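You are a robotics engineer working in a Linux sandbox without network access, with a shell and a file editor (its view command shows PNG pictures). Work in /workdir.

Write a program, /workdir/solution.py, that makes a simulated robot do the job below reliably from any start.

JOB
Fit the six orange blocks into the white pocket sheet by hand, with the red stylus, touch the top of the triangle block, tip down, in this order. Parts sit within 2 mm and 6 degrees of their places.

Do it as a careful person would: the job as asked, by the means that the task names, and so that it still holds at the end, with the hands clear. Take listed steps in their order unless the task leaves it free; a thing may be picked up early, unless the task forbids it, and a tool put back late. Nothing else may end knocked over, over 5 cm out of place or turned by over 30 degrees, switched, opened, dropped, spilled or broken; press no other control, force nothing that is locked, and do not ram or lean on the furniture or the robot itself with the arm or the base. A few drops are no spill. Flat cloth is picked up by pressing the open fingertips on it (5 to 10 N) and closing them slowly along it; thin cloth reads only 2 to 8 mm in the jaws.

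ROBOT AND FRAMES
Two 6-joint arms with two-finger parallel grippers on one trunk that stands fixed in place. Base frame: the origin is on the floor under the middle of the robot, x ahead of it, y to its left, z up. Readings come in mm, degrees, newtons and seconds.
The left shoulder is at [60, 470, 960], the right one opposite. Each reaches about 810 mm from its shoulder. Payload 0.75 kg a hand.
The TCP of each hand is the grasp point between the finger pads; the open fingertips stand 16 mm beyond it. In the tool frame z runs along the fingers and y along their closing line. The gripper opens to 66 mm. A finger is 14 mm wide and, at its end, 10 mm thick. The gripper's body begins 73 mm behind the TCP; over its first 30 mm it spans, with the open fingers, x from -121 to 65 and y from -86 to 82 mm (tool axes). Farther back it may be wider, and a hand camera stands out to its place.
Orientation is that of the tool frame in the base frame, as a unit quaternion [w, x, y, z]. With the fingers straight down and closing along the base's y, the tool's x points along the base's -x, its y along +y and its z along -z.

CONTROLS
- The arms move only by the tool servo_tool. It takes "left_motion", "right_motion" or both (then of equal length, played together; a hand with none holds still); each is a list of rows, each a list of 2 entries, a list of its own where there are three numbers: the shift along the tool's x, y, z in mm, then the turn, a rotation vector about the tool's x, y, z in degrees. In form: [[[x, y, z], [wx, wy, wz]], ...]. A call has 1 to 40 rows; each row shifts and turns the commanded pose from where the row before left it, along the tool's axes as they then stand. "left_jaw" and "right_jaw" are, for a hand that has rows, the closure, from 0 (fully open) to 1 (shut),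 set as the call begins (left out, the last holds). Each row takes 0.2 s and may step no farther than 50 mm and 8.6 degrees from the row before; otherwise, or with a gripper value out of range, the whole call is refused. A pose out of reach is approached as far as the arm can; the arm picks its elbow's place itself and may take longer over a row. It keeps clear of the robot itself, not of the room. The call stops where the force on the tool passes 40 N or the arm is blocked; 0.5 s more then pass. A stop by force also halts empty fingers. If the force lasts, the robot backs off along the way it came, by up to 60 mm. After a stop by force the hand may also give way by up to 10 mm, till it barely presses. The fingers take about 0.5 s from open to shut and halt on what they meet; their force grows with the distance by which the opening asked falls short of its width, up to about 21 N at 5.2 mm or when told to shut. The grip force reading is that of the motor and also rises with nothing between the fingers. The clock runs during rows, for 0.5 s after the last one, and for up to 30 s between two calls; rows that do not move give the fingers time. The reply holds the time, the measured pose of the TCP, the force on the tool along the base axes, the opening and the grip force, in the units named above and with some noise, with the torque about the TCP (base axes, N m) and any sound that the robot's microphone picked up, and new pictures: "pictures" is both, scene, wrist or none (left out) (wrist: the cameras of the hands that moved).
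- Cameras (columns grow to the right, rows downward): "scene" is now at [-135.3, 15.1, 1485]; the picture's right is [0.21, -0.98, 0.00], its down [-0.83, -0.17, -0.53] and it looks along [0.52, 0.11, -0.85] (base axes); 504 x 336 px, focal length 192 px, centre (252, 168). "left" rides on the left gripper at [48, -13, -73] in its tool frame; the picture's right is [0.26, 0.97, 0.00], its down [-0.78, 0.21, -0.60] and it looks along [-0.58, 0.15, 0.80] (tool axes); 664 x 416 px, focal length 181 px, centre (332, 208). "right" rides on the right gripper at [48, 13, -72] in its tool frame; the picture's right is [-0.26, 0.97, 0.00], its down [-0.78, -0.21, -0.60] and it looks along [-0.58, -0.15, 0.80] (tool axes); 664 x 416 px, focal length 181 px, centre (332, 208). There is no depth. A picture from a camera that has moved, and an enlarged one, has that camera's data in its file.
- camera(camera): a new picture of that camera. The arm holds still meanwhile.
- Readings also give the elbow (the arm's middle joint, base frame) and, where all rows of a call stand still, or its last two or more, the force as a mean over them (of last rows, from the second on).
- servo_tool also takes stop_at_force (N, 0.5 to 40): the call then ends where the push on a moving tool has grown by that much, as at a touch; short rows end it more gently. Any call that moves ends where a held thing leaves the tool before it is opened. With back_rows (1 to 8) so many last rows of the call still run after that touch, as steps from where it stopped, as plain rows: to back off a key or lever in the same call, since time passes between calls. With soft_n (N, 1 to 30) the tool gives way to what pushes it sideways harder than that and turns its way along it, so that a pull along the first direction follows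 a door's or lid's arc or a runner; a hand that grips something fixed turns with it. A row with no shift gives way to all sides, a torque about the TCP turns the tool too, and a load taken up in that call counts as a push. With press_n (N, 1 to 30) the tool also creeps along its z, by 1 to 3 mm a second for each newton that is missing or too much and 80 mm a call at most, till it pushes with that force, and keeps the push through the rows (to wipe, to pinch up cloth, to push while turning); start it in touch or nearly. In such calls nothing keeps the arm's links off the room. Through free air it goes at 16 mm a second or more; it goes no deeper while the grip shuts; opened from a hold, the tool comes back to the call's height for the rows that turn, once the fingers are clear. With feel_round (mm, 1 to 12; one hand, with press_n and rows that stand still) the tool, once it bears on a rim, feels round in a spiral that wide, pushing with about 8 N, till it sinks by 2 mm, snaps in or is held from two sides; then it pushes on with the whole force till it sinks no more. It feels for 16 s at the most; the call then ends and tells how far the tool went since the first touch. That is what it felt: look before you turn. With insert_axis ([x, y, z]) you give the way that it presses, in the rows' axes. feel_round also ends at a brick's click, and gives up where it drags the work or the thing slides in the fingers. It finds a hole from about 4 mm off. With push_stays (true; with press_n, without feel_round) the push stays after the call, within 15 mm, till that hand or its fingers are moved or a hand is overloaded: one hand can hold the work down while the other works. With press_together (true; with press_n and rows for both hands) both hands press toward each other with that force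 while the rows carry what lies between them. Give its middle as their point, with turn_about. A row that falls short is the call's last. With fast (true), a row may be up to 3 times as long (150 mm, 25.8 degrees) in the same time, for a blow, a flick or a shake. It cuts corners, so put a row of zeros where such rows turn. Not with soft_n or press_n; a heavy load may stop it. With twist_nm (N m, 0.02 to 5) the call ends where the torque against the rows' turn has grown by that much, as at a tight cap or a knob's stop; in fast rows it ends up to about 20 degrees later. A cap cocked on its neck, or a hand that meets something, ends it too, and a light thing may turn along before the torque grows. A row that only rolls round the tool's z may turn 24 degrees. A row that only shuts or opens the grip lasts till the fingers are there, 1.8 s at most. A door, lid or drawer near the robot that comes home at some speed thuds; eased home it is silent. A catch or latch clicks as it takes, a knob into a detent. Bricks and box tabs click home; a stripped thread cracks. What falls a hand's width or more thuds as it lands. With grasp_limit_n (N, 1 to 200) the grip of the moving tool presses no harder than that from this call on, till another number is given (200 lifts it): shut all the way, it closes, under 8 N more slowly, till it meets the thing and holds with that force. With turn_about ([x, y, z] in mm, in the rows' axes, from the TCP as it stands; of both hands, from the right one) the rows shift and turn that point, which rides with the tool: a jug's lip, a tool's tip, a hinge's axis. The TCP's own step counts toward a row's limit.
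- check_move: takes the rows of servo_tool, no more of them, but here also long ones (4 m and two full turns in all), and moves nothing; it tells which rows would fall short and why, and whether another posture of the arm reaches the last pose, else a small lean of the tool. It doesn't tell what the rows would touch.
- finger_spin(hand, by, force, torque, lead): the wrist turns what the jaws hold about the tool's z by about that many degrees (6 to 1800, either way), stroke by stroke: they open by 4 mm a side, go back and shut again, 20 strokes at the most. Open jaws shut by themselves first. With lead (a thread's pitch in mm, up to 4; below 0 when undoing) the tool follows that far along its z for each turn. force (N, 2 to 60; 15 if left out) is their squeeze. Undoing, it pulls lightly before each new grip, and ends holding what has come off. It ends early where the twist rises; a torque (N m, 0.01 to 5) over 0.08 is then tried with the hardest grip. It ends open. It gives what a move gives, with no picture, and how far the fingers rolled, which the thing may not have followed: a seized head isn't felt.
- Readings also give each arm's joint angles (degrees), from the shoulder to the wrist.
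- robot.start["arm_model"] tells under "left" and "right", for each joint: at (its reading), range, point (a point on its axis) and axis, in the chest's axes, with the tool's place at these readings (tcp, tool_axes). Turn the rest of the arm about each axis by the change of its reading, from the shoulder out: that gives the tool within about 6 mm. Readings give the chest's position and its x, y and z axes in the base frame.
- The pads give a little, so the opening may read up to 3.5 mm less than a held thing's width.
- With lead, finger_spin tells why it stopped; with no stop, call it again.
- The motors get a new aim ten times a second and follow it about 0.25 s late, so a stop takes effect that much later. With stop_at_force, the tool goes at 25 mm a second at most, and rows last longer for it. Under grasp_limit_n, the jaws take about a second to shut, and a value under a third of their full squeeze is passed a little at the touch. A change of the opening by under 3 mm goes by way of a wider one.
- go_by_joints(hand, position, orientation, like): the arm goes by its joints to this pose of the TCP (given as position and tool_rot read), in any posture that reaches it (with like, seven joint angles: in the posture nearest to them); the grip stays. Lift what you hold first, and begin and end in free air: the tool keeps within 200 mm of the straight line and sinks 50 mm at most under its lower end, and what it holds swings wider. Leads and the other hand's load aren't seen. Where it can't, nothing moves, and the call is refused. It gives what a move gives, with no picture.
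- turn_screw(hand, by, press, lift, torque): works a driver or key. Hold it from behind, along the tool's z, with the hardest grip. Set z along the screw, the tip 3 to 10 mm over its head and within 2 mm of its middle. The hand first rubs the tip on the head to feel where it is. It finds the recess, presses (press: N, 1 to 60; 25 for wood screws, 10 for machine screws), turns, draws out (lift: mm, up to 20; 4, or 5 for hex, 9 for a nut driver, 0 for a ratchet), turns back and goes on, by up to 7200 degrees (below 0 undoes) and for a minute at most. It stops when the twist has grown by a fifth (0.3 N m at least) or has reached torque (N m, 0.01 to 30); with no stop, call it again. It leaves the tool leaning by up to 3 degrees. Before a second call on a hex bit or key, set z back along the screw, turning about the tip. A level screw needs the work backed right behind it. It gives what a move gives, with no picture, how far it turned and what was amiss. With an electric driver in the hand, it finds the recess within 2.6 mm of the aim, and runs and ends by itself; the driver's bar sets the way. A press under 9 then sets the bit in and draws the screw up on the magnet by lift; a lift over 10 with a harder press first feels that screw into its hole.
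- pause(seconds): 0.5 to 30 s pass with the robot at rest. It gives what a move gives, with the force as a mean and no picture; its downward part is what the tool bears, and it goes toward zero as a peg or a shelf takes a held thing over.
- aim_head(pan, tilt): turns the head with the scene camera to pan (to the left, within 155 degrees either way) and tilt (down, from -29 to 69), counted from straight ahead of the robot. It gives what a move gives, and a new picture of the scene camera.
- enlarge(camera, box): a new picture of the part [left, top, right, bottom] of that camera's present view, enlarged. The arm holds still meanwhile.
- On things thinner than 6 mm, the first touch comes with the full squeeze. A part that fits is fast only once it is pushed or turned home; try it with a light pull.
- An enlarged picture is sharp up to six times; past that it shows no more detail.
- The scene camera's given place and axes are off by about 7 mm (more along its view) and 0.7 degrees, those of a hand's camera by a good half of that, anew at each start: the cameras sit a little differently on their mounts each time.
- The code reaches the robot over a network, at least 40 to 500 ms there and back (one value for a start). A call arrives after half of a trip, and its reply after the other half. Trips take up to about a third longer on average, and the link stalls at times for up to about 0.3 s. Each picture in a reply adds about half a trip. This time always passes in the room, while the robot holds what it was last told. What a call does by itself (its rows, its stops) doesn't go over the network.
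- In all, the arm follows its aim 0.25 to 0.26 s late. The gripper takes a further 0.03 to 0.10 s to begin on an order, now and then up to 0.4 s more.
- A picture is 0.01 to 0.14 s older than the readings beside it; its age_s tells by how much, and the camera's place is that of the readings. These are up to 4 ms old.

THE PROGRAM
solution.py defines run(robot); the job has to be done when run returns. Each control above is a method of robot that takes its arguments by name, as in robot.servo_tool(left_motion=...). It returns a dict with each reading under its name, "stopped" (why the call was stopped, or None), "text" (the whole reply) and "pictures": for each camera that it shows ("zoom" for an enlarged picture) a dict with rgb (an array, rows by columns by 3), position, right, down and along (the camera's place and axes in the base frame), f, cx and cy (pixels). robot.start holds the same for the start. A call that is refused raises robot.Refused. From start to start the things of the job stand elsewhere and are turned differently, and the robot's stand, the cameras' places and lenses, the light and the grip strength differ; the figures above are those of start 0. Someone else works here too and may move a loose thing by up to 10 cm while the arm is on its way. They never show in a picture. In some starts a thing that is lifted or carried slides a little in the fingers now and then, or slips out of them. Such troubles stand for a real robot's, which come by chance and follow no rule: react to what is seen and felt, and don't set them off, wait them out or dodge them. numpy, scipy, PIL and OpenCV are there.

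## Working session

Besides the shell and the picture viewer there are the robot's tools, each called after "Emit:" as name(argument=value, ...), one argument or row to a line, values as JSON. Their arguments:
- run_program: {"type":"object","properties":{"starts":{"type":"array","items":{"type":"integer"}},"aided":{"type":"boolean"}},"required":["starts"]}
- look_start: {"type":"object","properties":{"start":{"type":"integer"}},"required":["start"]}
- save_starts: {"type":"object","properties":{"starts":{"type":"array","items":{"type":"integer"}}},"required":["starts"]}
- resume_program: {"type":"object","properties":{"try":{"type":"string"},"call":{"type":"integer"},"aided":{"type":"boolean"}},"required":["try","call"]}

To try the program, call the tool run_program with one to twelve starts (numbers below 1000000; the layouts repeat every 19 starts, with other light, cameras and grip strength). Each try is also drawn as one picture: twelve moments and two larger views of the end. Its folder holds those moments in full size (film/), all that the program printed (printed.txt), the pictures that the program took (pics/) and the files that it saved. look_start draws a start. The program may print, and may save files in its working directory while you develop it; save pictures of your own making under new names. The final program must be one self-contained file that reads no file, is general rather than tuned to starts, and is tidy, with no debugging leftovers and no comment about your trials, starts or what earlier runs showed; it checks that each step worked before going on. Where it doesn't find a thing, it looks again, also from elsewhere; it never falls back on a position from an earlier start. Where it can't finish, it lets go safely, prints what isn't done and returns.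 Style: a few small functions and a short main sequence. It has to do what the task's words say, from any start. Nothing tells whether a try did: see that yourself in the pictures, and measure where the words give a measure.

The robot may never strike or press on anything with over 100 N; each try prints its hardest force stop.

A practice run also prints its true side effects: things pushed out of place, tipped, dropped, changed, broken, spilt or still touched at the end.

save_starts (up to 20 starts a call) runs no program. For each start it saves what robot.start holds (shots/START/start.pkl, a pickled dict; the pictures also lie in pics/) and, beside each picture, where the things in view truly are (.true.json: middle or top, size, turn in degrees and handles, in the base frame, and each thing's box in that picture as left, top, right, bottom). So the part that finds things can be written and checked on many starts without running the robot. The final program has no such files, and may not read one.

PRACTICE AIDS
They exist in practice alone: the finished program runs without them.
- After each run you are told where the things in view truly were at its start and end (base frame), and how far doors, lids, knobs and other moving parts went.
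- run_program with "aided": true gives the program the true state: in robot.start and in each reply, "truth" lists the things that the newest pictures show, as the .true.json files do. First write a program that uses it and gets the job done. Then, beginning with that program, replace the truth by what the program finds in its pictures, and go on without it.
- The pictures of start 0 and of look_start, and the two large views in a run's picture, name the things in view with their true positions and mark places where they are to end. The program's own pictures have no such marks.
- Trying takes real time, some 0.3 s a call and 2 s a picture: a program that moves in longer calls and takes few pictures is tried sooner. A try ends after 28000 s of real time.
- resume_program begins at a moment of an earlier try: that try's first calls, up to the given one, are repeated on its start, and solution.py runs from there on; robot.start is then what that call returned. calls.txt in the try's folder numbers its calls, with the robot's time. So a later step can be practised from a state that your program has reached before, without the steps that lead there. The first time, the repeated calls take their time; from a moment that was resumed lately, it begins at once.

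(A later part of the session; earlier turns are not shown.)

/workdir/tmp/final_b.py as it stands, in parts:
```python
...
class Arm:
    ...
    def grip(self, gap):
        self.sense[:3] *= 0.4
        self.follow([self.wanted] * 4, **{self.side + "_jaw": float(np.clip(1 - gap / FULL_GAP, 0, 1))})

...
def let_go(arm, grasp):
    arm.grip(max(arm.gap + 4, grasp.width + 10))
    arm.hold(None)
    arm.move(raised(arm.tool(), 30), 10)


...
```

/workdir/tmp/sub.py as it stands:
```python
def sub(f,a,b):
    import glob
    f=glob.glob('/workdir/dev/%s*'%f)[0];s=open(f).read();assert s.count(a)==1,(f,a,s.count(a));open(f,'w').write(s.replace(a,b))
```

```bash
cd /workdir; cat dev/p6_skills.py
```

```text
# ---------------------------------------------------------------- moving and looking

def travel(arm, goal, ground):
    """Rise, cross and sink to a pose, going no higher than it takes to clear everything."""
    last = arm.posture(goal)
    way = np.array([arm.tool(between(arm.joints, last, share)) for share in np.linspace(0, 1, 60)])
    lack = 11 - ground.headroom(way, np.vstack([BODY, finger_points(arm.gap), arm.load]), 16)
    level = (way[:, 2, 3] + lack)[lack > 0].max(initial=0)
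    for pose in (arm.tool(), goal):
        if pose[2, 3] < level - 1:
            arm.move(raised(pose, level - pose[2, 3]))
    arm.move(goal)


def parking(arm):
    return frame(arm.shoulder + [250, 0, 70]) @ pointing(0)


def park(room, arm):
    travel(arm, parking(arm), Ground(room))
    arm.anchor()


def viewpoint(room, arm, place, height, turn):
    """A pose in reach from which the hand's camera sees a place on the table."""
    way = (place - arm.shoulder)[:2]
    x, y = arm.shoulder[:2] + way * min(1 - 60 / norm(way), 590 / norm(way))
    return flat(x, y, room.table + height, np.arctan2(way[1], way[0]) + turn * DEG) @ pointing(15 * DEG)


def see_fingertips(arm):
    """Find where the camera sits on the hand, from the fingertips before a light ground."""
    view = arm.look(carry(arm.tool(), FINGER_TIP + at_height(rectangle(60, arm.gap + 50), -10)))
    view.hidden[:] = 0
    model = fingers_model(arm.gap)
    guesses = [inv(arm.eye()) @ frame(FINGER_TIP + [0, 0, z]) for z in range(-12, 13, 2)]
    starts = [seen for _, seen in scan(view, relief(view, 25), model, guesses, 14, 0.5)[:2]]
    return arm.calibrate(view, model, lambda errors: inv(arm.eye(errors)) @ frame(FINGER_TIP), starts, 0.5)


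def see_sheet(room, arm, span=15):
    """Correct the arm's errors by the sheet, which is searched for within the span."""
    view = arm.look(carry(room.sheet, at_height(grown(SHEET, 5 + span / 2), 0)))
    view.hide_colour(np.minimum(view.orange, view.red))
    guesses = [inv(view.pose) @ room.sheet @ flat(0, 0, z * span / 4, yaw * DEG)
               for yaw in np.arange(-span / 5, span / 5 + 1, 1.5) for z in (-1, 0, 1)]
    starts = [None] + [seen for _, seen in scan(view, relief(view, 10), sheet_sketch, guesses, span, 2.0)[:2]]

    def seen_with(errors):
        return inv(arm.tool(errors=errors) @ arm.eye(errors)) @ room.sheet
    return arm.calibrate(view, sheet_model, seen_with, starts, 0.65)


def see_block(room, arm, name, pose, span):
    """Where a block that is expected near this pose lies, by the hand's camera."""
    view = arm.look(ball(raised(pose, 9)[:3, 3], 32 + span))
    guesses = [pose @ flat(0, 0, z * span / 3, yaw * DEG) for yaw in range(-12, 13, 4) for z in range(3)]
    share, found = match(view, view.orange, room.corners(name), guesses, span)
    log("  see %s %.2f" % (name, share), (found - pose)[:3, 3], twist(inv(pose) @ found)[3:] / DEG)  #D
    draw(view, solid(room.corners(name)), inv(view.pose) @ found, "blk")  #D
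    if share < 0.6:
        raise Trouble(f"the {name} block is not where it was seen")
    return found


def see_stand(arm, pose, span):
    """Where the stand is, by the hand's camera; if that does not make it out, the expected pose."""
    view = arm.look(np.vstack([ball(pose[:3, 3], 40 + span), ball(arm.tool()[:3, 3], 5)]))
    view.hide_colour(view.red)
    share, found = search(view, view.light, stand_model, pose, span, signed=False)
    log("  see stand %.2f" % share, (found - pose)[:3, 3])  #D
    draw(view, stand_model, inv(view.pose) @ found, "stand")  #D
    return found if share > 0.55 else pose


def see_stylus(arm, pose, span):
    """Where the stylus stands or lies, by the hand's camera."""
    view = arm.look(np.vstack([ball(end, 15 + span) for end in carry(pose, [(0, 0, 10), (0, 0, 95)])]))
    share, found = search(view, view.red, solid(stylus_corners(upright(pose))), pose, span)
    log("  see stylus %.2f" % share, (found - pose)[:3, 3], twist(inv(pose) @ found)[3:] / DEG)  #D
    draw(view, solid(stylus_corners(upright(pose))), inv(view.pose) @ found, "sty")  #D
    if share < 0.45:
        raise Trouble("the stylus is not where it was seen")
    return found


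def see_held(room, arm, name):
    """Find the thing between the fingers anew, since it may have slid."""
    corners = room.corners(name)
    view = arm.look(np.vstack([ball(point, 12) for point in carry(arm.tool() @ arm.held(), corners)]))
    for other, pose in room.blocks().items():
        if name not in (other, "stylus"):
            view.hide(pose, room.corners(other))
    image = view.red if name == "stylus" else view.orange
    starts = [inv(view.pose) @ raised(view.pose @ arm.in_view, -slide) for slide in (0, 4, 8)]
    best = fit_solid(view, image, corners, starts, (8, 40))
    log("  held %s %.2f gap %.1f" % (name, best.share, arm.gap), twist(inv(arm.in_view) @ best.seen) / [1, 1, 1, DEG, DEG, DEG])  #D
    draw(view, solid(corners), best.seen, "held")  #D
    if best.share < 0.55 or arm.gap < 6:
        raise Trouble(f"the {name} is not in the fingers")
    arm.hold(arm.eye() @ best.seen, corners)


def learn_errors(room, arm):
    """Learn the errors of the arm and of its camera's mount."""
    arm.grip(44)
    fingertips = sheets = 0
    for height, turn in ((170, 0), (150, 25), (150, -25), (190, 10), (140, -10)):
        travel(arm, viewpoint(room, arm, room.sheet[:3, 3], height, turn), Ground(room))
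        fingertips += see_fingertips(arm)
        sheets += see_sheet(room, arm, 60)
        if min(fingertips, sheets) >= 2:
            break
    park(room, arm)
    log("errors", arm.errors[:6] / DEG, arm.errors[6:12], arm.errors[12:] / DEG)  #D
    if not (fingertips and sheets):
        raise Trouble(f"the {arm.side} hand's camera does not make out its fingers and the sheet")


def look_out(room, place, height):
    """Search round a place with the camera of the nearer hand."""
    log("LOOKOUT", place)  #D
    arm = min(room.arms, key=lambda arm: norm(arm.shoulder - place))
    arm.grip(FULL_GAP)
    travel(arm, viewpoint(room, arm, place, height, 0), Ground(room))
    see_sheet(room, arm, 30)
    room.find_things(arm, arm.look())
    park(room, arm)


def look_closer(room, name):
    """From the head, a block may look alike in two stances; a hand's camera tells them apart."""
    loose, tipped = dict(room.loose), dict(room.tipped)
    room.tipped.pop(name, None)
    tried(room, look_out, room, room.loose.pop(name)[:3, 3], 150)
    if name in room.missing():
        room.loose, room.tipped = loose, tipped


def look_round(room):
    """Survey the table with the head; look with the hands for what that does not show well."""
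    room.survey()
    for name in list(filter(room.doubtful, room.loose)):
        look_closer(room, name)
    if room.stylus is not None and not upright(room.stylus):
        middle, room.stylus = carry(room.stylus, [0, 0, STYLUS_LENGTH / 2]), None
        tried(room, look_out, room, middle, 150)
    for y in (-100, 100, -350, 350):
        if not room.all_seen():
            tried(room, look_out, room, np.array([400, y, room.table]), 220)


# ---------------------------------------------------------------- handling

def close_on(arm, grasp, pose, corners):
    """Sink from just above a thing and grip it."""
    goal = pose @ grasp.pose
    arm.sink(goal)
    above = (arm.tool() - goal)[2, 3]
    log("  sunk", (arm.tool() - goal)[:3, 3])  #D
    if above > 2:
        arm.sink(raised(goal, 0.5 - above))
        log("  sunk", (arm.tool() - goal)[:3, 3])  #D
    elif above < -2:
        arm.settle(goal, 1.5)
        log("  sunk", (arm.tool() - goal)[:3, 3])  #D
    if (arm.tool() - goal)[2, 3] > 3.5:
        raise Trouble("the fingers landed on something")
    arm.grip(0)
    log("  gripped gap %.1f of %.1f" % (arm.gap, grasp.width), (arm.tool() - goal)[:3, 3])  #D
    if not -6 < arm.gap - grasp.width < 1.5:
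        raise Trouble("the fingers did not close as planned")
    arm.hold(inv(arm.tool()) @ pose, corners)
    arm.origin = arm.joints, arm.held()


def origin(arm):
    """The pose that the held thing was taken from."""
    joints, held = arm.origin
    return arm.tool(joints) @ held


def let_go(arm, grasp):
    arm.grip(max(arm.gap + 4, grasp.width + 10))
    arm.hold(None)
    arm.move(raised(arm.tool(), 30), 10)


def bring(room, arm, name, target, height):
    travel(arm, raised(target, height) @ inv(arm.held()), Ground(room, name))


def hover(room, arm, name, target, height, within):
    """Hold the thing just over its place, by where it now lies in the fingers."""
    see_held(room, arm, name)
    arm.settle(raised(target, height) @ inv(arm.held()), within)


def hover_on_sheet(room, arm, name, target, height, within):
    if not (see_sheet(room, arm) or see_sheet(room, arm, 30)):
        raise Trouble("the sheet is not where it was seen")
    hover(room, arm, name, target, height, within)


def press(arm, target, depth):
    """Aim the held thing so far below its place; give how high above that place it comes to rest."""
    arm.sink(raised(target, -depth) @ inv(arm.held()))
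    log("  pressed", depth, twist(inv(target) @ arm.tool() @ arm.held()) / [1, 1, 1, DEG, DEG, DEG])  #D
    return (arm.tool() @ arm.held() - target)[2, 3]


def take_block(room, transfer):
    name, grasp = transfer.name, transfer.grasp
    arm, pose = grasp.arm, room.loose[name]
    arm.grip(transfer.opening)
    travel(arm, raised(pose @ grasp.pose, 35), Ground(room))
    for span, within in ((18, 4), (5, 2)):
        pose = see_block(room, arm, name, pose, span)
        arm.settle(raised(pose @ grasp.pose, 14), within)
    close_on(arm, grasp, pose, room.corners(name))
    see_held(room, arm, name)


def insert(room, arm, name, target):
    """Press the block into its pocket, but not the fingertips on the sheet, which they would drag along.
    Where the block stays on the rim, lift it and aim anew. From the second try on it need only be
    well inside the chamfer: once free, it slips in."""
    bring(room, arm, name, target, 28)
    hover_on_sheet(room, arm, name, target, POCKET_DEPTH + 6, 3)
    for low_enough in (3, 4.2, 4.2, 4.5, 4.5, 4.5):
        hover_on_sheet(room, arm, name, target, POCKET_DEPTH + 3.5, 1.0)
        fingertips = carry(target @ inv(arm.held()), finger_points(arm.gap))[:, 2].min()
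        if press(arm, target, np.clip(fingertips - room.sheet[2, 3], -1, 2.5)) < low_enough:
            return
        arm.move(raised(target, POCKET_DEPTH + 7) @ inv(arm.held()), 5)
    raise Trouble(f"the {name} block does not go into its pocket")


def take_stylus(room, transfer):
    grasp, arm, pose = transfer.grasp, transfer.grasp.arm, room.stylus
    arm.grip(transfer.opening)
    travel(arm, raised(pose @ grasp.pose, 60), Ground(room))
    for span, height, within in ((18, 50, 3), (5, 12, 1.5)):
        pose = see_stylus(arm, pose, span)
        arm.settle(raised(pose @ grasp.pose, height), within)
    close_on(arm, grasp, pose, stylus_corners())
    arm.move(raised(arm.tool(), TUBE_HEIGHT + 18), 5)
    see_held(room, arm, "stylus")
    # Unless it slid, its place in the fingers tells best where it stood.
    joints, gripped = arm.origin
    if norm((arm.held() - gripped)[:3, 3]) < 5:
        arm.origin = joints, arm.held()


def touch(room, arm, target):
    """Set the tip of the stylus on the triangle block: the arm stays behind its aim once it is there."""
    bring(room, arm, "stylus", target, 25)
    hover_on_sheet(room, arm, "stylus", target, 8, 2.5)
    for depth in (7, 10, 13):
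        if press(arm, target, depth) + depth > 5:
            room.robot.pause(seconds=1)
            return
    raise Trouble("the stylus met nothing")


def put_back(room, arm, pose):
    """Set the stylus into the bore of its stand; where it stays on the rim, lift it and aim anew."""
    bring(room, arm, "stylus", pose, TUBE_HEIGHT + 25)
    pose = see_stand(arm, pose, 8)
    hover(room, arm, "stylus", pose, TUBE_HEIGHT + 14, 2.5)
    for shift in [(0, 0), *arc(4, 6)]:
        target = see_stand(arm, flat(*shift, 0) @ pose, 4)
        hover(room, arm, "stylus", target, TUBE_HEIGHT + 6, 1.5)
        if press(arm, raised(target, TUBE_HEIGHT - 12), 0) < 6 and press(arm, target, 2) < 15:
            return
        arm.move(raised(target, TUBE_HEIGHT + 14) @ inv(arm.held()), 5)
    raise Trouble("the stylus does not go into its stand")


def use_stylus(room, grasp, target):
    if not room.touched:
        touch(room, grasp.arm, target)
        room.touched = True
    grasp = grasp._replace(pose=inv(grasp.arm.held()))
    _, home = easiest(Ground(room, "stylus"), grasp, turned(room.stand, 60))
    put_back(room, grasp.arm, origin(grasp.arm) if upright(room.stylus) else home)


def set_down(room, arm, name, target):
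    bring(room, arm, name, target, 28)
    see_sheet(room, arm)
    hover(room, arm, name, target, 8, 2.5)
    press(arm, target, 3)


def topple(arm, target):
    """Set a leaning block's edge on the ground, open, and draw away to the side where it falls."""
    press(arm, target, 8)
    arm.grip(BLOCK_HEIGHT + 5)
    arm.hold(None)
    arm.move(frame(target[:3, 2] * [50, 50, 10]) @ arm.tool(), 3)


def carry_out(room, transfer):
    name, arm, target = transfer.name, transfer.grasp.arm, transfer.target
    (take_stylus if name == "stylus" else take_block)(room, transfer)
    if transfer.relayed:
        set_down(room, arm, name, target)
    elif name == "stylus":
        use_stylus(room, transfer.grasp, target)
    else:
        insert(room, arm, name, target)
    if name in room.tipped:
        topple(arm, target)
    if name != "stylus":
        room.loose[name] = target


def take_back(room, arm, name):
    """Set a thing that is still in the fingers down where it was taken from."""
    if len(arm.load) and arm.gap > 6:
        clear = TUBE_HEIGHT + 15 if name == "stylus" else 15
        bring(room, arm, name, origin(arm), clear + 10)
        arm.settle(raised(origin(arm), clear) @ inv(arm.held()), 2)
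        press(arm, origin(arm), 1)


def tried(room, action, *arguments):
    """Whether a step went through; if not, say why."""
    try:
        action(*arguments)
    except (Trouble, room.robot.Refused, ValueError, cv2.error) as trouble:
        log("TROUBLE", trouble)  #D
        print("Trouble:", trouble)
        return False
    return True


# ---------------------------------------------------------------- the job

MOST_ATTEMPTS = 30


def get_ready(room):
    for arm in room.arms:
        arm.anchor()
        arm.move(parking(arm))
    room.survey()
    for arm in room.arms:
        learn_errors(room, arm)


def next_step(room):
    """Move the next block or, once all sit, use the stylus; end with the hand empty and parked."""
    transfer = plan(room)
    arm, pose = transfer.grasp.arm, room.loose.get(transfer.name, room.stylus)
    log("  from", pose[:3, 3], pose[:3, 2], transfer.grasp.pose[:3, 3])  #D
    log("PLAN", transfer.name, arm.side, "cost %.1f tilt %.0f" % (transfer.cost, np.arccos(-transfer.grasp.pose[2, 2]) / DEG), transfer.target[:3, 3], "relay" * transfer.relayed, "lean %.0f" % (lean(transfer.target) / DEG))  #D
    room.attempts.append(Attempt(transfer.name, arm, pose @ transfer.grasp.pose))
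    if not tried(room, carry_out, room, transfer):
        tried(room, take_back, room, arm, transfer.name)
    tried(room, let_go, arm, transfer.grasp)
    if not tried(room, park, room, arm):
        park(room, arm)


def do_job(room):
    get_ready(room)
    look_round(room)
    while room.undone() and len(room.attempts) < MOST_ATTEMPTS:
        next_step(room)
        look_round(room)


def run(robot):
    room = Room(robot, [Arm(robot, side) for side in ("left", "right")])
    tried(room, do_job, room)
    print("Not done: " + ", ".join(room.undone()) if room.undone() else "Done.")
```

```bash
cd /workdir; cat dev/p3_arm.py; cat dev/build.sh; cat tmp/sub.py; diff dev_052/p5_plan.py dev/p5_plan.py; diff dev_052/p6_skills.py dev/p6_skills.py
```

```text
# ---------------------------------------------------------------- the arms
# Joints: shoulder turn, upper arm's lean, elbow's bend, forearm roll, wrist bend, wrist roll.

UPPER_ARM, FOREARM, HAND = 305.9, 300.0, 199.7
LOWEST_JOINTS = np.array([-120, -60, 17, -120, 10, -165]) * DEG
HIGHEST_JOINTS = np.array([120, 80, 160, 120, 104, 165]) * DEG
FULL_GAP = 66.0
# Deviations of the errors in an arm's readings: joints, shoulder, and the camera's mount.
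ERRORS_AT_FIRST = np.r_[np.array([2, 1.5, 1.5, 4, 3, 4]) * DEG, [12] * 3, [4] * 3, [0.4 * DEG] * 3]
ERRORS_PER_MOVE = np.r_[[0.2 * DEG] * 6, [1.2] * 3, [0] * 6]


def tool_pose(joints):
    """The tool's pose from the shoulder."""
    turn, upper, elbow, roll, bend, spin = joints
    return (flat(0, 0, 0, turn) @ about_y(upper) @ frame((0, 0, UPPER_ARM), (0, elbow, 0))
            @ flat(0, 0, FOREARM, roll) @ about_y(bend) @ flat(0, 0, HAND, spin))


def joints_for(poses):
    """The joints for poses from the shoulder; out of reach, the nearest with a bent elbow."""
    x, y, z = (poses[..., :3, 3] - HAND * poses[..., :3, 2]).T
    cosine = (x * x + y * y + z * z - UPPER_ARM ** 2 - FOREARM ** 2) / (2 * UPPER_ARM * FOREARM)
    turn, elbow = np.arctan2(y, x), np.arccos(np.clip(cosine, -1, np.cos(12 * DEG)))
    upper = (np.arctan2(np.hypot(x, y), z)
             - np.arctan2(FOREARM * np.sin(elbow), UPPER_ARM + FOREARM * np.cos(elbow)))
    forearm = Rotation.from_euler("ZY", np.transpose([turn, upper + elbow]))
    rest = (forearm.inv().as_matrix() @ poses[..., :3, :3]).T
    return np.transpose([turn, upper, elbow, np.arctan2(rest[2, 1], rest[2, 0]),
                         np.arccos(rest[2, 2].clip(-1, 1)), np.arctan2(rest[1, 2], -rest[0, 2])])


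def between(first, last, share):
    """Joints on the straight way between two postures; the wrist roll keeps inside its range."""
    start, end = tool_pose(first), tool_pose(last)
    axis = start[:3, 2] + share * (end[:3, 2] - start[:3, 2])
    pose = frame(start[:3, 3] + share * (end[:3, 3] - start[:3, 3]))
    pose[:3, 2] = axis / norm(axis)
    return np.r_[joints_for(pose)[:5], first[5] + share * (last[5] - first[5])]


def route(first, last, pace):
    """Joints for the rows between two postures, each row at most so many mm and 6 degrees."""
    poses = [tool_pose(between(first, last, share)) for share in np.linspace(0, 1, 11)]
    steps = np.array([twist(inv(a) @ b) for a, b in zip(poses, poses[1:])])
    count = 10 * max(norm(steps[:, :3], axis=1).max() / pace, norm(steps[:, 3:], axis=1).max() / (6 * DEG))
    return [between(first, last, share) for share in np.linspace(0, 1, int(count) + 2)[1:]]


def lead(joints, sense):
    """How far the motors must aim beyond these joints, turning in the given senses (-1 to 1)."""
    reach = UPPER_ARM * np.sin(joints[1]) + FOREARM * np.sin(joints[1] + joints[2])
    sag = np.array([0, 0.33 - 0.0034 * reach, -0.42, 0, 0, 0])
    friction = np.array([0.25, 0.0017 * reach, 0.5, 0.17, 0.17, 0.27])
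    return (sag + friction * sense) * DEG


def rows_between(first, last):
    """Rows of servo_tool from one aim to another, split where one would be too long."""
    six = twist(inv(tool_pose(first)) @ tool_pose(last))
    if norm(six[:3]) < 45 and norm(six[3:]) < 8 * DEG:
        return [[six[:3].tolist(), (six[3:] / DEG).tolist()]]
    return rows_between(first, (first + last) / 2) + rows_between((first + last) / 2, last)


def pointing(tilt):
    """A tool that points down, tilted toward +x; its camera is on the -x side."""
    return about_y(np.pi - tilt)


class Arm:
    """An arm with its camera. The errors of its readings are tracked by a Kalman filter."""

    def __init__(self, robot, side):
        self.robot, self.side = robot, side
        start = robot.start
        self.shoulder = np.add(start["chest position"], start["arm_model"][side]["point"][1])
        self.errors = np.zeros(15)
        self.cov = np.diag(ERRORS_AT_FIRST ** 2)
        self.note(start)
        self.mount = inv(frame(self.shoulder) @ tool_pose(self.joints)) @ View(start["pictures"][side]).pose
        self.wanted = self.aim = self.sense = self.bias = self.origin = None
        self.hold(None)

    def note(self, reply):
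        turn = Rotation.from_quat(np.roll(reply[self.side + "_tool_rot"], -1)).as_rotvec()
        self.joints = joints_for(frame(reply[self.side + "_position"] - self.shoulder, turn))
        self.gap, self.angles = reply[self.side + "_finger_gap"], list(reply[self.side + "_joint angles"])

    def tool(self, joints=None, errors=None):
        joints = self.joints if joints is None else joints
        errors = self.errors if errors is None else errors
        return frame(self.shoulder + errors[6:9]) @ tool_pose(joints + errors[:6])

    def eye(self, errors=None):
        """The camera's pose in the tool frame."""
        return self.mount @ step((self.errors if errors is None else errors)[9:])

    def hold(self, pose, corners=None):
        """Note the pose in the tool frame of what the fingers hold, or that they hold nothing."""
        self.in_view = None if pose is None else inv(self.eye()) @ pose
        self.load = np.zeros((0, 3)) if pose is None else carry(pose, corners)

    def held(self):
        return self.eye() @ self.in_view

    def posture(self, poses):
        return joints_for(frame(-self.shoulder - self.errors[6:9]) @ poses) - self.errors[:6]

    def reaches(self, poses, slack=0.0):
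        joints = self.posture(poses)
        return ((joints > LOWEST_JOINTS - slack) & (joints < HIGHEST_JOINTS + slack)).all(-1)

    def anchor(self):
        """Make the commanded pose known: the rows that follow only say how it changes."""
        pose = frame(self.shoulder) @ tool_pose(self.joints + lead(self.joints, 0))
        self.wanted, self.aim = self.joints, self.joints + lead(self.joints, 0)
        self.sense, self.bias = np.zeros(6), np.zeros(6)
        self.note(self.robot.go_by_joints(
            hand=self.side, position=pose[:3, 3].tolist(), like=self.angles,
            orientation=np.roll(Rotation.from_matrix(pose[:3, :3]).as_quat(), 1).tolist()))

    def follow(self, way, **options):
        """Lead the joints through a series of postures, making up for their sag and friction."""
        rows, before = [], self.joints
        for joints in way:
            self.sense = (self.sense + (joints - self.wanted) / (0.02 * DEG)).clip(-1, 1)
            aim = joints + lead(joints, self.sense) + self.bias
            rows += rows_between(self.aim, aim)
            self.wanted, self.aim = joints, aim
        for first in range(0, len(rows), 40):
            reply = self.robot.servo_tool(**{self.side + "_motion": rows[first:first + 40]}, **options)
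            self.note(reply)
            if reply["stopped"]:
                break
        moved = min(1.0, abs(self.joints - before).max() / (20 * DEG))
        self.bias *= 1 - moved
        self.cov += (0.05 + moved) * np.diag(ERRORS_PER_MOVE ** 2)
        if reply["stopped"] or abs(self.wanted - self.joints).max() > 5 * DEG:
            log("LAG", (self.wanted - self.joints) / DEG, self.joints / DEG)  #D
            self.anchor()
            raise Trouble(f"the {self.side} arm fell short: {reply['stopped'] or 'out of reach'}")

    def move(self, goal, pace=30.0):
        """Go straight to a pose, by so many mm a row."""
        self.follow(route(self.wanted, self.posture(goal), pace))

    def approach(self, goal):
        """Come down to a pose with each joint turning as it will on the way further down.
        Friction then holds the joints back alike each time, so the rest can be learnt."""
        above, there = self.posture(raised(goal, 5)), self.posture(goal)
        back = above - 0.4 * DEG * np.where(there < above - 0.02 * DEG, -1, 1)
        way = [*route(self.wanted, (back + above) / 2, 20), back, above, *route(above, there, 2.5)]
        self.follow([*way, there, there])
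        self.bias = (self.bias + 0.7 * (there - self.joints)).clip(-1.5 * DEG, 1.5 * DEG)

    def miss(self, goal):
        """How far the fingertips are from their place: sideways (with the turn), and in height."""
        tips = PAD_END + at_height(rectangle(30, 30), 0)
        off = carry(self.tool(), tips) - carry(goal, tips)
        return norm(off[:, :2], axis=1).max(), abs(off[:, 2].mean())

    def settle(self, goal, within):
        """Approach a pose a few times, till the fingertips rest within so many mm of their place."""
        if not self.reaches(goal, 2 * DEG):
            raise Trouble(f"the {self.side} arm does not reach there")
        for extra in (0, 0, 0.2, 0.4, 0.6):
            self.approach(goal)
            sideways, height = self.miss(goal)
            log("   settle %.2f %.2f" % (sideways, height), (self.posture(goal) - self.joints) / DEG)  #D
            if sideways < within + extra and height < within + extra + 0.5:
                return
        if max(sideways, height) > within + 5:
            self.anchor()
            raise Trouble(f"the {self.side} arm does not get to its place")

    def sink(self, goal):
        """Go slowly to a pose just below, and come to rest."""
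        there = self.posture(goal)
        self.follow([*route(self.wanted, there, 3.5), there, there])

    def grip(self, gap):
        self.sense[:3] *= 0.4
        self.follow([self.wanted] * 4, **{self.side + "_jaw": float(np.clip(1 - gap / FULL_GAP, 0, 1))})

    def look(self, points=None):
        """A picture from the hand, enlarged round the given points, with the fingers masked."""
        if points is None:
            picture = self.robot.camera(camera=self.side)["pictures"][self.side]
        else:
            picture = enlarged(self.robot, self.side, self.tool() @ self.eye(), points)
        view = View(picture)
        self.joints = joints_for(frame(-self.shoulder) @ view.pose @ inv(self.mount))
        view.pose = self.tool() @ self.eye()
        for side in (-1, 1):
            view.hide(self.tool(), finger_corners(self.gap, side), 1 * DEG)
        return view

    def calibrate(self, view, model, seen_with, starts, enough):
        """Fit a thing whose pose in the camera depends on the errors, and learn them from it."""
        expected = seen_with(self.errors)
        slopes = np.transpose([twist(inv(expected) @ seen_with(self.errors + 1e-4 * unit)) * 1e4
                               for unit in np.eye(15)])
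        cov = slopes @ self.cov @ slopes.T + spread(0.02, 0.02, 0.02, 0.01, 0.01, 0.01)
        fits = [fit(view, view.light, model, expected, cov, start, 7) for start in starts]
        result = best_of(fits)
        before = self.tool()  #D
        if result.share >= enough:
            gain = self.cov @ slopes.T @ inv(cov)
            self.errors += gain @ twist(inv(expected) @ result.seen)
            self.cov -= gain @ (cov - result.cov) @ gain.T
        log("  calib %s share %.2f" % (self.side, result.share), np.array([r.share for r in fits]), self.tool()[:3, 3] - before[:3, 3], twist(self.tool() @ inv(before))[3:] / DEG)  #D
        draw(view, model, result.seen, "cal")  #D
        return result.share >= enough
#!/bin/bash
cd /workdir/dev
if [ "$1" = final ]; then cat p[1-6]_*.py | grep -v '#D$' > ../solution.py
else cat p[1-6]_*.py $1 harness.py > ../solution.py; fi
python3 -m py_compile ../solution.py && wc -l ../solution.py
def sub(f,a,b):
    import glob
    f=glob.glob('/workdir/dev/%s*'%f)[0];s=open(f).read();assert s.count(a)==1,(f,a,s.count(a));open(f,'w').write(s.replace(a,b))
116c116,117
<     """Grasps along each grip line, with the hand tilted about that line."""
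---
>     """Grasps along each grip line, with the hand tilted about that line.
>     Between corners a block is easily squeezed out, so those are a last resort."""
118c119
<     lines = [(angle, 0) for angle in shape.firm_grips] + [(angle, 6) for angle in shape.corner_grips]
---
>     lines = [(angle, 0) for angle in shape.firm_grips] + [(angle, 24) for angle in shape.corner_grips]
227,228c227,229
<     """Press the block into its pocket; where it stays on the rim, lift it and aim anew.
<     From the second try on it need only be well inside the chamfer: once free, it slips in."""
---
>     """Press the block into its pocket, but not the fingertips on the sheet, which they would drag along.
>     Where the block stays on the rim, lift it and aim anew. From the second try on it need only be
>     well inside the chamfer: once free, it slips in."""
233c234,235
<         if press(arm, target, 2.5) < low_enough:
---
>         fingertips = carry(target @ inv(arm.held()), finger_points(arm.gap))[:, 2].min()
>         if press(arm, target, np.clip(fingertips - room.sheet[2, 3], -1, 2.5)) < low_enough:
```

```bash
cd /workdir; cat dev/p4_survey.py; cat tmp/rim.py
```

```text
# ---------------------------------------------------------------- the room

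def close_views(camera, spots):
    """Pair each spot with an enlarged picture that shows it."""
    views = []
    for middle, radius in spots:
        points = ball(middle, radius + 12)
        shown = [view for view in views if view.shows(view.pixels(inv(view.pose), points)).all()]
        if not shown:
            nearby = [ball(other, size + 15) for other, size in spots if norm(other - middle) < 150]
            views.append(camera.look(np.vstack(nearby)))
        yield (shown or views[-1:])[0], middle, radius


class Room:
    """Where things are, as the head camera sees them, and how far the job has got."""

    def __init__(self, robot, arms):
        self.robot, self.arms = robot, arms
        self.sheet = self.case = self.tray = self.stand = self.stylus = None
        self.head, self.mount = np.eye(4), np.eye(4)
        self.loose, self.tipped, self.seated, self.strays = {}, {}, set(), []
        self.touched, self.attempts = False, []

    @property
    def table(self):
        return self.sheet[2, 3] - SHEET_HEIGHT

    def support(self, point):
        """The height of what a thing would lie on at this point."""
        for pose, outline, height in ((self.sheet, SHEET, SHEET_HEIGHT), (self.tray, TRAY, TRAY_FLOOR)):
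            if pose is not None and outside(outline, carry(inv(pose), [point]))[0] < 0:
                return self.table + height
        return self.table

    def pocket(self, name):
        """The pose of a block that sits in its pocket."""
        return raised(self.sheet @ SHAPES[name].pocket, -POCKET_DEPTH)

    def blocks(self):
        return {**self.loose, **{name: self.pocket(name) for name in self.seated}}

    def corners(self, name):
        return stylus_corners() if name == "stylus" else self.tipped.get(name, block_corners(name))

    def missing(self):
        return [name for name in SHAPES if name not in self.blocks()]

    def vacant(self, point):
        return all(norm((point - pose[:3, 3])[:2]) > 18 for pose in self.blocks().values())

    def doubtful(self, name):
        """Whether a loose block seems not to lie flat, or lies on its pocket or where it was tried."""
        pose = self.loose[name]
        places = [self.pocket(name)] + [attempt.tool for attempt in self.attempts if attempt.name == name]
        return (name in self.tipped or not upright(pose)
                or any(norm((place - pose)[:2, 3]) < 25 for place in places))

    def all_seen(self):
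        return not self.missing() and self.stylus is not None

    def undone(self):
        """The steps of the job that are left."""
        steps = [f"fit the {name} block" for name in SHAPES if name not in self.seated]
        steps += [] if self.touched else ["touch the triangle block"]
        return steps + ([] if upright(self.stylus) else ["put the stylus into its stand"])

    def within_reach(self, point):
        """Whether this point is near an arm, on the open part of the table."""
        return (point[0] > 100 and min(norm((point - arm.shoulder)[:2]) for arm in self.arms) < 800
                and all(outside(outline, carry(inv(self.case), [point]))[0] > -5 for outline, _ in KEEP_OUT))

    def overview(self, pan, tilt):
        view = View(self.robot.aim_head(pan=pan, tilt=tilt)["pictures"]["scene"])
        self.head, view.pose = view.pose, view.pose @ self.mount
        return view

    def look(self, points):
        """A picture from the head, enlarged round the given points."""
        view = View(enlarged(self.robot, "scene", self.head @ self.mount, points))
        view.pose = view.pose @ self.mount
        return view

    def sheet_guesses(self, whole):
        if self.sheet is not None:
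            yield self.sheet
        height = USUAL_TABLE_HEIGHT + SHEET_HEIGHT if self.sheet is None else self.sheet[2, 3]
        guesses = [inv(whole.pose) @ flat(420, 0, height, yaw * DEG) for yaw in range(0, 360, 6)]
        for _, seen in scan(whole, relief(whole, 4), sheet_sketch, guesses, 450, 3.5)[:4]:
            yield whole.pose @ seen

    def sheet_views(self):
        """A whole and an enlarged picture that show the sheet, and its pose in the camera."""
        for pan, tilt in ((0, 55), (20, 50), (-20, 60)):
            whole = self.overview(pan, tilt)
            for guess in self.sheet_guesses(whole):
                view = self.look(carry(guess, at_height(grown(SHEET, 25), 0)))
                view.hide_colour(view.orange)
                guesses = [inv(view.pose) @ guess @ flat(0, 0, 0, yaw * DEG) for yaw in range(-4, 5, 2)]
                start = scan(view, relief(view, 12), sheet_sketch, guesses, 20, 1.5)[0][1]
                cov = spread(30, 30, 30, 3, 3, 5) if self.sheet is None else spread(9, 9, 0.01, 0.01, 0.01, 5)
                result = fit(view, view.light, sheet_model, start, cov, reach=6)
                log("sheet share %.2f" % result.share)  #D
                view.hidden[:] = 0
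                if result.share > 0.6:
                    return whole, view, result.seen
        raise Trouble("the pocket sheet is not in view")

    def find_sheet(self):
        """Find the sheet and the blocks in it. That it lies level corrects the camera's axes."""
        whole, view, seen = self.sheet_views()
        if self.sheet is None:
            error = np.cross((view.pose @ seen)[:3, 2], [0, 0, 1])
            self.mount = frame(turn=view.pose[:3, :3].T @ error)
            view.pose, whole.pose = view.pose @ self.mount, whole.pose @ self.mount
            self.case = levelled(view.pose @ seen)
        self.sheet = levelled(view.pose @ seen)
        self.seated = {name for name in SHAPES if self.sits(view, name)}
        return whole

    def sits(self, view, name):
        """Whether this block has the outline that it has when it sits flat in its pocket."""
        seen = inv(view.pose) @ self.pocket(name)
        model = solid(block_corners(name, POCKET_DEPTH - CHAMFER - POCKET_PLAY))
        _, pixels, across, _ = shown_edges(view, model, seen)
        scale = view.lens[0, 0] / seen[2, 3]
        offset, found = nearest_edges(view.orange, pixels, across, np.ceil(4 * scale))
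        if found.sum() < max(15, 0.65 * len(found)):
            return False
        dent, bulge = np.percentile(offset[found] / scale, [10, 96])
        log("  sits? %s found %.2f dent %.2f bulge %.2f" % (name, found.mean(), dent, bulge))  #D
        return dent > -1.8 and bulge < 1.3

    def find_tray(self, whole):
        guesses = [inv(whole.pose) @ flat(420, 0, self.table, yaw * DEG) for yaw in range(0, 180, 4)]
        contrast, seen = scan(whole, relief(whole, 4), tray_model, guesses, 400, 3.5)[0]
        result = fit(whole, whole.light, tray_model, seen, spread(9, 9, 0.01, 0.01, 0.01, 5), reach=2)
        self.tray = whole.pose @ result.seen if contrast > 0.95 else None
        log("  tray %.2f" % contrast, (whole.pose @ result.seen)[:3, 3])  #D

    def hide_blocks(self, view):
        for name, pose in self.blocks().items():
            view.hide(pose, self.corners(name), 5 / norm((pose - view.pose)[:3, 3]))

    def unknown_orange(self, view):
        """Middles and radii of the orange patches in reach that may be missing blocks."""
        self.hide_blocks(view)
        patches = blobs(view, cv2.blur(view.orange * (view.hidden == 0), (3, 3)), self.table + 12)
        return [(middle, radius) for middle, radius in patches
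                if self.missing() and 8 < radius < 130 and self.within_reach(middle) and self.vacant(middle)]

    def match_block(self, view, middle, radius, name):
        """The share and pose of a block at this spot, and its corners if it has fallen on a side."""
        self.hide_blocks(view)
        guesses = [flat(*middle[:2], self.support(middle), yaw * DEG) for yaw in range(0, 360, 8)]
        span, distinct = max(8, radius - 12), -(-len(guesses) // SHAPES[name].folds)
        best = *match(view, view.orange, block_corners(name), guesses[:distinct], span), None
        handicap = 0.1 if upright(best[1]) else 0.0
        if best[0] < 1 - handicap and any(attempt.name == name for attempt in self.attempts):
            for corners in (tipped_corners(name, side) for side in SHAPES[name].sides):
                share, pose = match(view, view.orange, corners, guesses, span)
                log("    stance", name, "%.2f flat %.2f" % (share, best[0]))  #D
                best = max(best, (share - handicap, pose, corners), key=lambda found: found[0])
        return best

    def find_blocks(self, camera, whole):
        """Look for the missing blocks; a second round tells apart those that lie close together."""
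        for _ in range(2):
            matches = [(*self.match_block(*spot, name), name)
                       for spot in close_views(camera, self.unknown_orange(whole)) for name in self.missing()]
            for share, pose, tipped, name in sorted(matches, key=lambda found: -found[0]):
                if share > 0.55 and name in self.missing() and self.vacant(pose[:3, 3]):
                    self.loose[name] = levelled(pose) if upright(pose) else pose
                    if tipped is not None:
                        self.tipped[name] = tipped
                    log("  %s %.2f" % (name, share), pose[:3, 3], "yaw %.1f lean %.1f" % (heading(pose) / DEG, lean(pose) / DEG), "TIPPED" * (tipped is not None), "next", max([m[0] for m in matches if m[3] != name and norm((m[1] - pose)[:2, 3]) < 18], default=0).__round__(2))  #D

    def match_lying(self, view, middle, radius):
        """The share and pose of a stylus that lies on this line of sight, either way round."""
        low = view.on_plane(view.pixels(inv(view.pose), [middle]), self.table + 10)[0]
        guesses = [flat(*low[:2], self.support(low), yaw * DEG) for yaw in range(0, 360, 6)]
        _, base = match(view, view.red, carry(LYING, stylus_corners()), guesses, radius)
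        ground, found = Ground(self, tallest=35), []
        for pose in (base @ LYING, base @ flat(0, 0, 0, np.pi) @ LYING):
            for span in (8, 4):
                share, pose = search(view, view.red, solid(stylus_corners()), ground.resting(pose), span)
            log("  lying %.2f" % share, pose[:3, 3], pose[:3, 2])  #D
            found.append((share, ground.resting(pose)))
        return max(found, key=lambda result: result[0])

    def find_stylus(self, camera, whole):
        """Look for the stylus where its stand was seen, and at all that is red."""
        spots = [] if self.stand is None else [(raised(self.stand, 67)[:3, 3], 45)]
        spots += [(middle, max(radius, 45)) for middle, radius in blobs(whole, whole.red, self.table + 75)
                  if self.within_reach(middle) and radius > 12]
        best = 0.45
        for view, middle, radius in close_views(camera, spots):
            guess = flat(*middle[:2], self.table + STAND_FLOOR)
            found = [match(view, view.red, stylus_corners(True), [guess], radius)]
            if found[0][0] < 0.85 and self.stand is not None:
                found.append(self.match_lying(view, middle, radius))
            share, pose = max(found, key=lambda result: result[0])
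            log("  stylus %.2f" % share, pose[:3, 3], pose[:3, 2])  #D
            draw(view, solid(stylus_corners(upright(pose))), inv(view.pose) @ pose, "sty")  #D
            if share > best and self.within_reach(carry(pose, [0, 0, STYLUS_LENGTH / 2])):
                best, self.stylus = share, pose
            if best > 0.7 and upright(self.stylus):
                break
        if upright(self.stylus):
            self.stand = self.stylus = levelled(self.stylus)

    def find_things(self, camera, whole):
        self.find_blocks(camera, whole)
        if self.stylus is None:
            self.find_stylus(camera, whole)

    def survey(self):
        """Find everything anew with the head camera."""
        whole = self.find_sheet()
        self.touched &= len(self.seated) == len(SHAPES)
        self.loose, self.tipped, self.stylus = {}, {}, None
        self.find_tray(whole)
        self.find_things(self, whole)
        self.strays = self.unknown_orange(whole)
        if self.strays: log("  strays", self.strays)  #D
        log("survey: sheet", self.sheet[:3, 3], "%.2f" % (heading(self.sheet) / DEG), "seated", sorted(self.seated), "loose", sorted(self.loose))  #D
import sys,re,glob,os,numpy as np
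seqs=[]
for d in sorted(glob.glob('/workdir/runs/0*')):
    if not os.path.exists(d+'/log.txt') or int(os.path.basename(d)[:3])<int(sys.argv[1]) or os.path.basename(d)[:3]=='052':continue
    cur=None
    for l in open(d+'/log.txt'):
        if 'PLAN' in l:
            cur=None if 'relay' in l or 'stylus' in l else []
            if cur is not None:seqs.append(cur)
        elif cur is not None and 'pressed' in l:cur.append(np.array(re.findall(r'\[([^\]]*)\]',l)[1].split(),float))
        elif 'TROUBLE' in l:cur=None
seqs=[s for s in seqs if s]
print('presses',np.bincount([len(s) for s in seqs]))
P=[(a,b) for s in seqs for a,b in zip(s,s[1:]) if a[2]>3]
for tag,sel in (('next seated',lambda b:b[2]<2),('next on rim',lambda b:b[2]>=3),('all',lambda b:True)):
    A=np.array([a[:2] for a,b in P if sel(b)]);B=np.array([b[:2] for a,b in P if sel(b)])
    print(tag,len(A),'|r1| %.2f |r2| %.2f slope %.2f'%(np.linalg.norm(A,axis=1).mean(),np.linalg.norm(B,axis=1).mean(),(A*B).sum()/(A*A).sum()))
F=np.array([s[0] for s in seqs]);r=np.linalg.norm(F[:,:2],axis=1)
for lo,hi in zip([0,.5,1,1.5,2,3],[.5,1,1.5,2,3,9]):
    m=(r>=lo)&(r<hi);print(lo,hi,m.sum(),'fail %.2f'%(F[m,2]>3).mean() if m.any() else '')
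for s in seqs:
    if len(s)>2:print(' '.join('(%.1f %.1f|%.1f)'%tuple(p[:3]) for p in s))
```

```bash
cd /workdir/tmp; python3 - <<'E'
from sub import sub
sub('p6','''def let_go(arm, grasp):
    arm.grip(max(arm.gap + 4, grasp.width + 10))
''','''def let_go(arm, grasp):
    """Open and rise. Empty fingers open only a little, since they may rest on something loose."""
    arm.grip(max(arm.gap + 4, grasp.width + 10 if arm.gap > 6 else 0))
''')
E
cd /workdir
dev/build.sh final; awk 'length>110' solution.py; grep -nE '\blog\(|\bdraw\(|#D|open\(|pickle|truth|start [0-9]|trial' solution.py; python3 -m pyflakes solution.py 2>&1 | head; cp solution.py tmp/final_c.py; diff tmp/final_b.py tmp/final_c.py; ls runs/053_start102 runs/053_start102/film
```

```text
1497 ../solution.py
282:        self.light = 130 * np.log(grey + 60)
python3.13: No module named pyflakes
996c996,997
<     """Grasps along each grip line, with the hand tilted about that line."""
---
>     """Grasps along each grip line, with the hand tilted about that line.
>     Between corners a block is easily squeezed out, so those are a last resort."""
998c999
<     lines = [(angle, 0) for angle in shape.firm_grips] + [(angle, 6) for angle in shape.corner_grips]
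---
>     lines = [(angle, 0) for angle in shape.firm_grips] + [(angle, 24) for angle in shape.corner_grips]
1305c1306,1307
<     arm.grip(max(arm.gap + 4, grasp.width + 10))
---
>     """Open and rise. Empty fingers open only a little, since they may rest on something loose."""
>     arm.grip(max(arm.gap + 4, grasp.width + 10 if arm.gap > 6 else 0))
1345,1346c1347,1349
<     """Press the block into its pocket; where it stays on the rim, lift it and aim anew.
<     From the second try on it need only be well inside the chamfer: once free, it slips in."""
---
>     """Press the block into its pocket, but not the fingertips on the sheet, which they would drag along.
>     Where the block stays on the rim, lift it and aim anew. From the second try on it need only be
>     well inside the chamfer: once free, it slips in."""
1351c1354,1355
<         if press(arm, target, 2.5) < low_enough:
---
>         fingertips = carry(target @ inv(arm.held()), finger_points(arm.gap))[:, 2].min()
>         if press(arm, target, np.clip(fingertips - room.sheet[2, 3], -1, 2.5)) < low_enough:
runs/053_start102:
calls.txt
film
film.png
pics
printed.txt
solution.py

runs/053_start102/film:
00_0s.png
01_21s.png
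02_41s.png
03_82s.png
04_102s.png
05_128s.png
06_164s.png
07_204s.png
08_251s.png
09_326s.png
10_395s.png
11_443s.png
```

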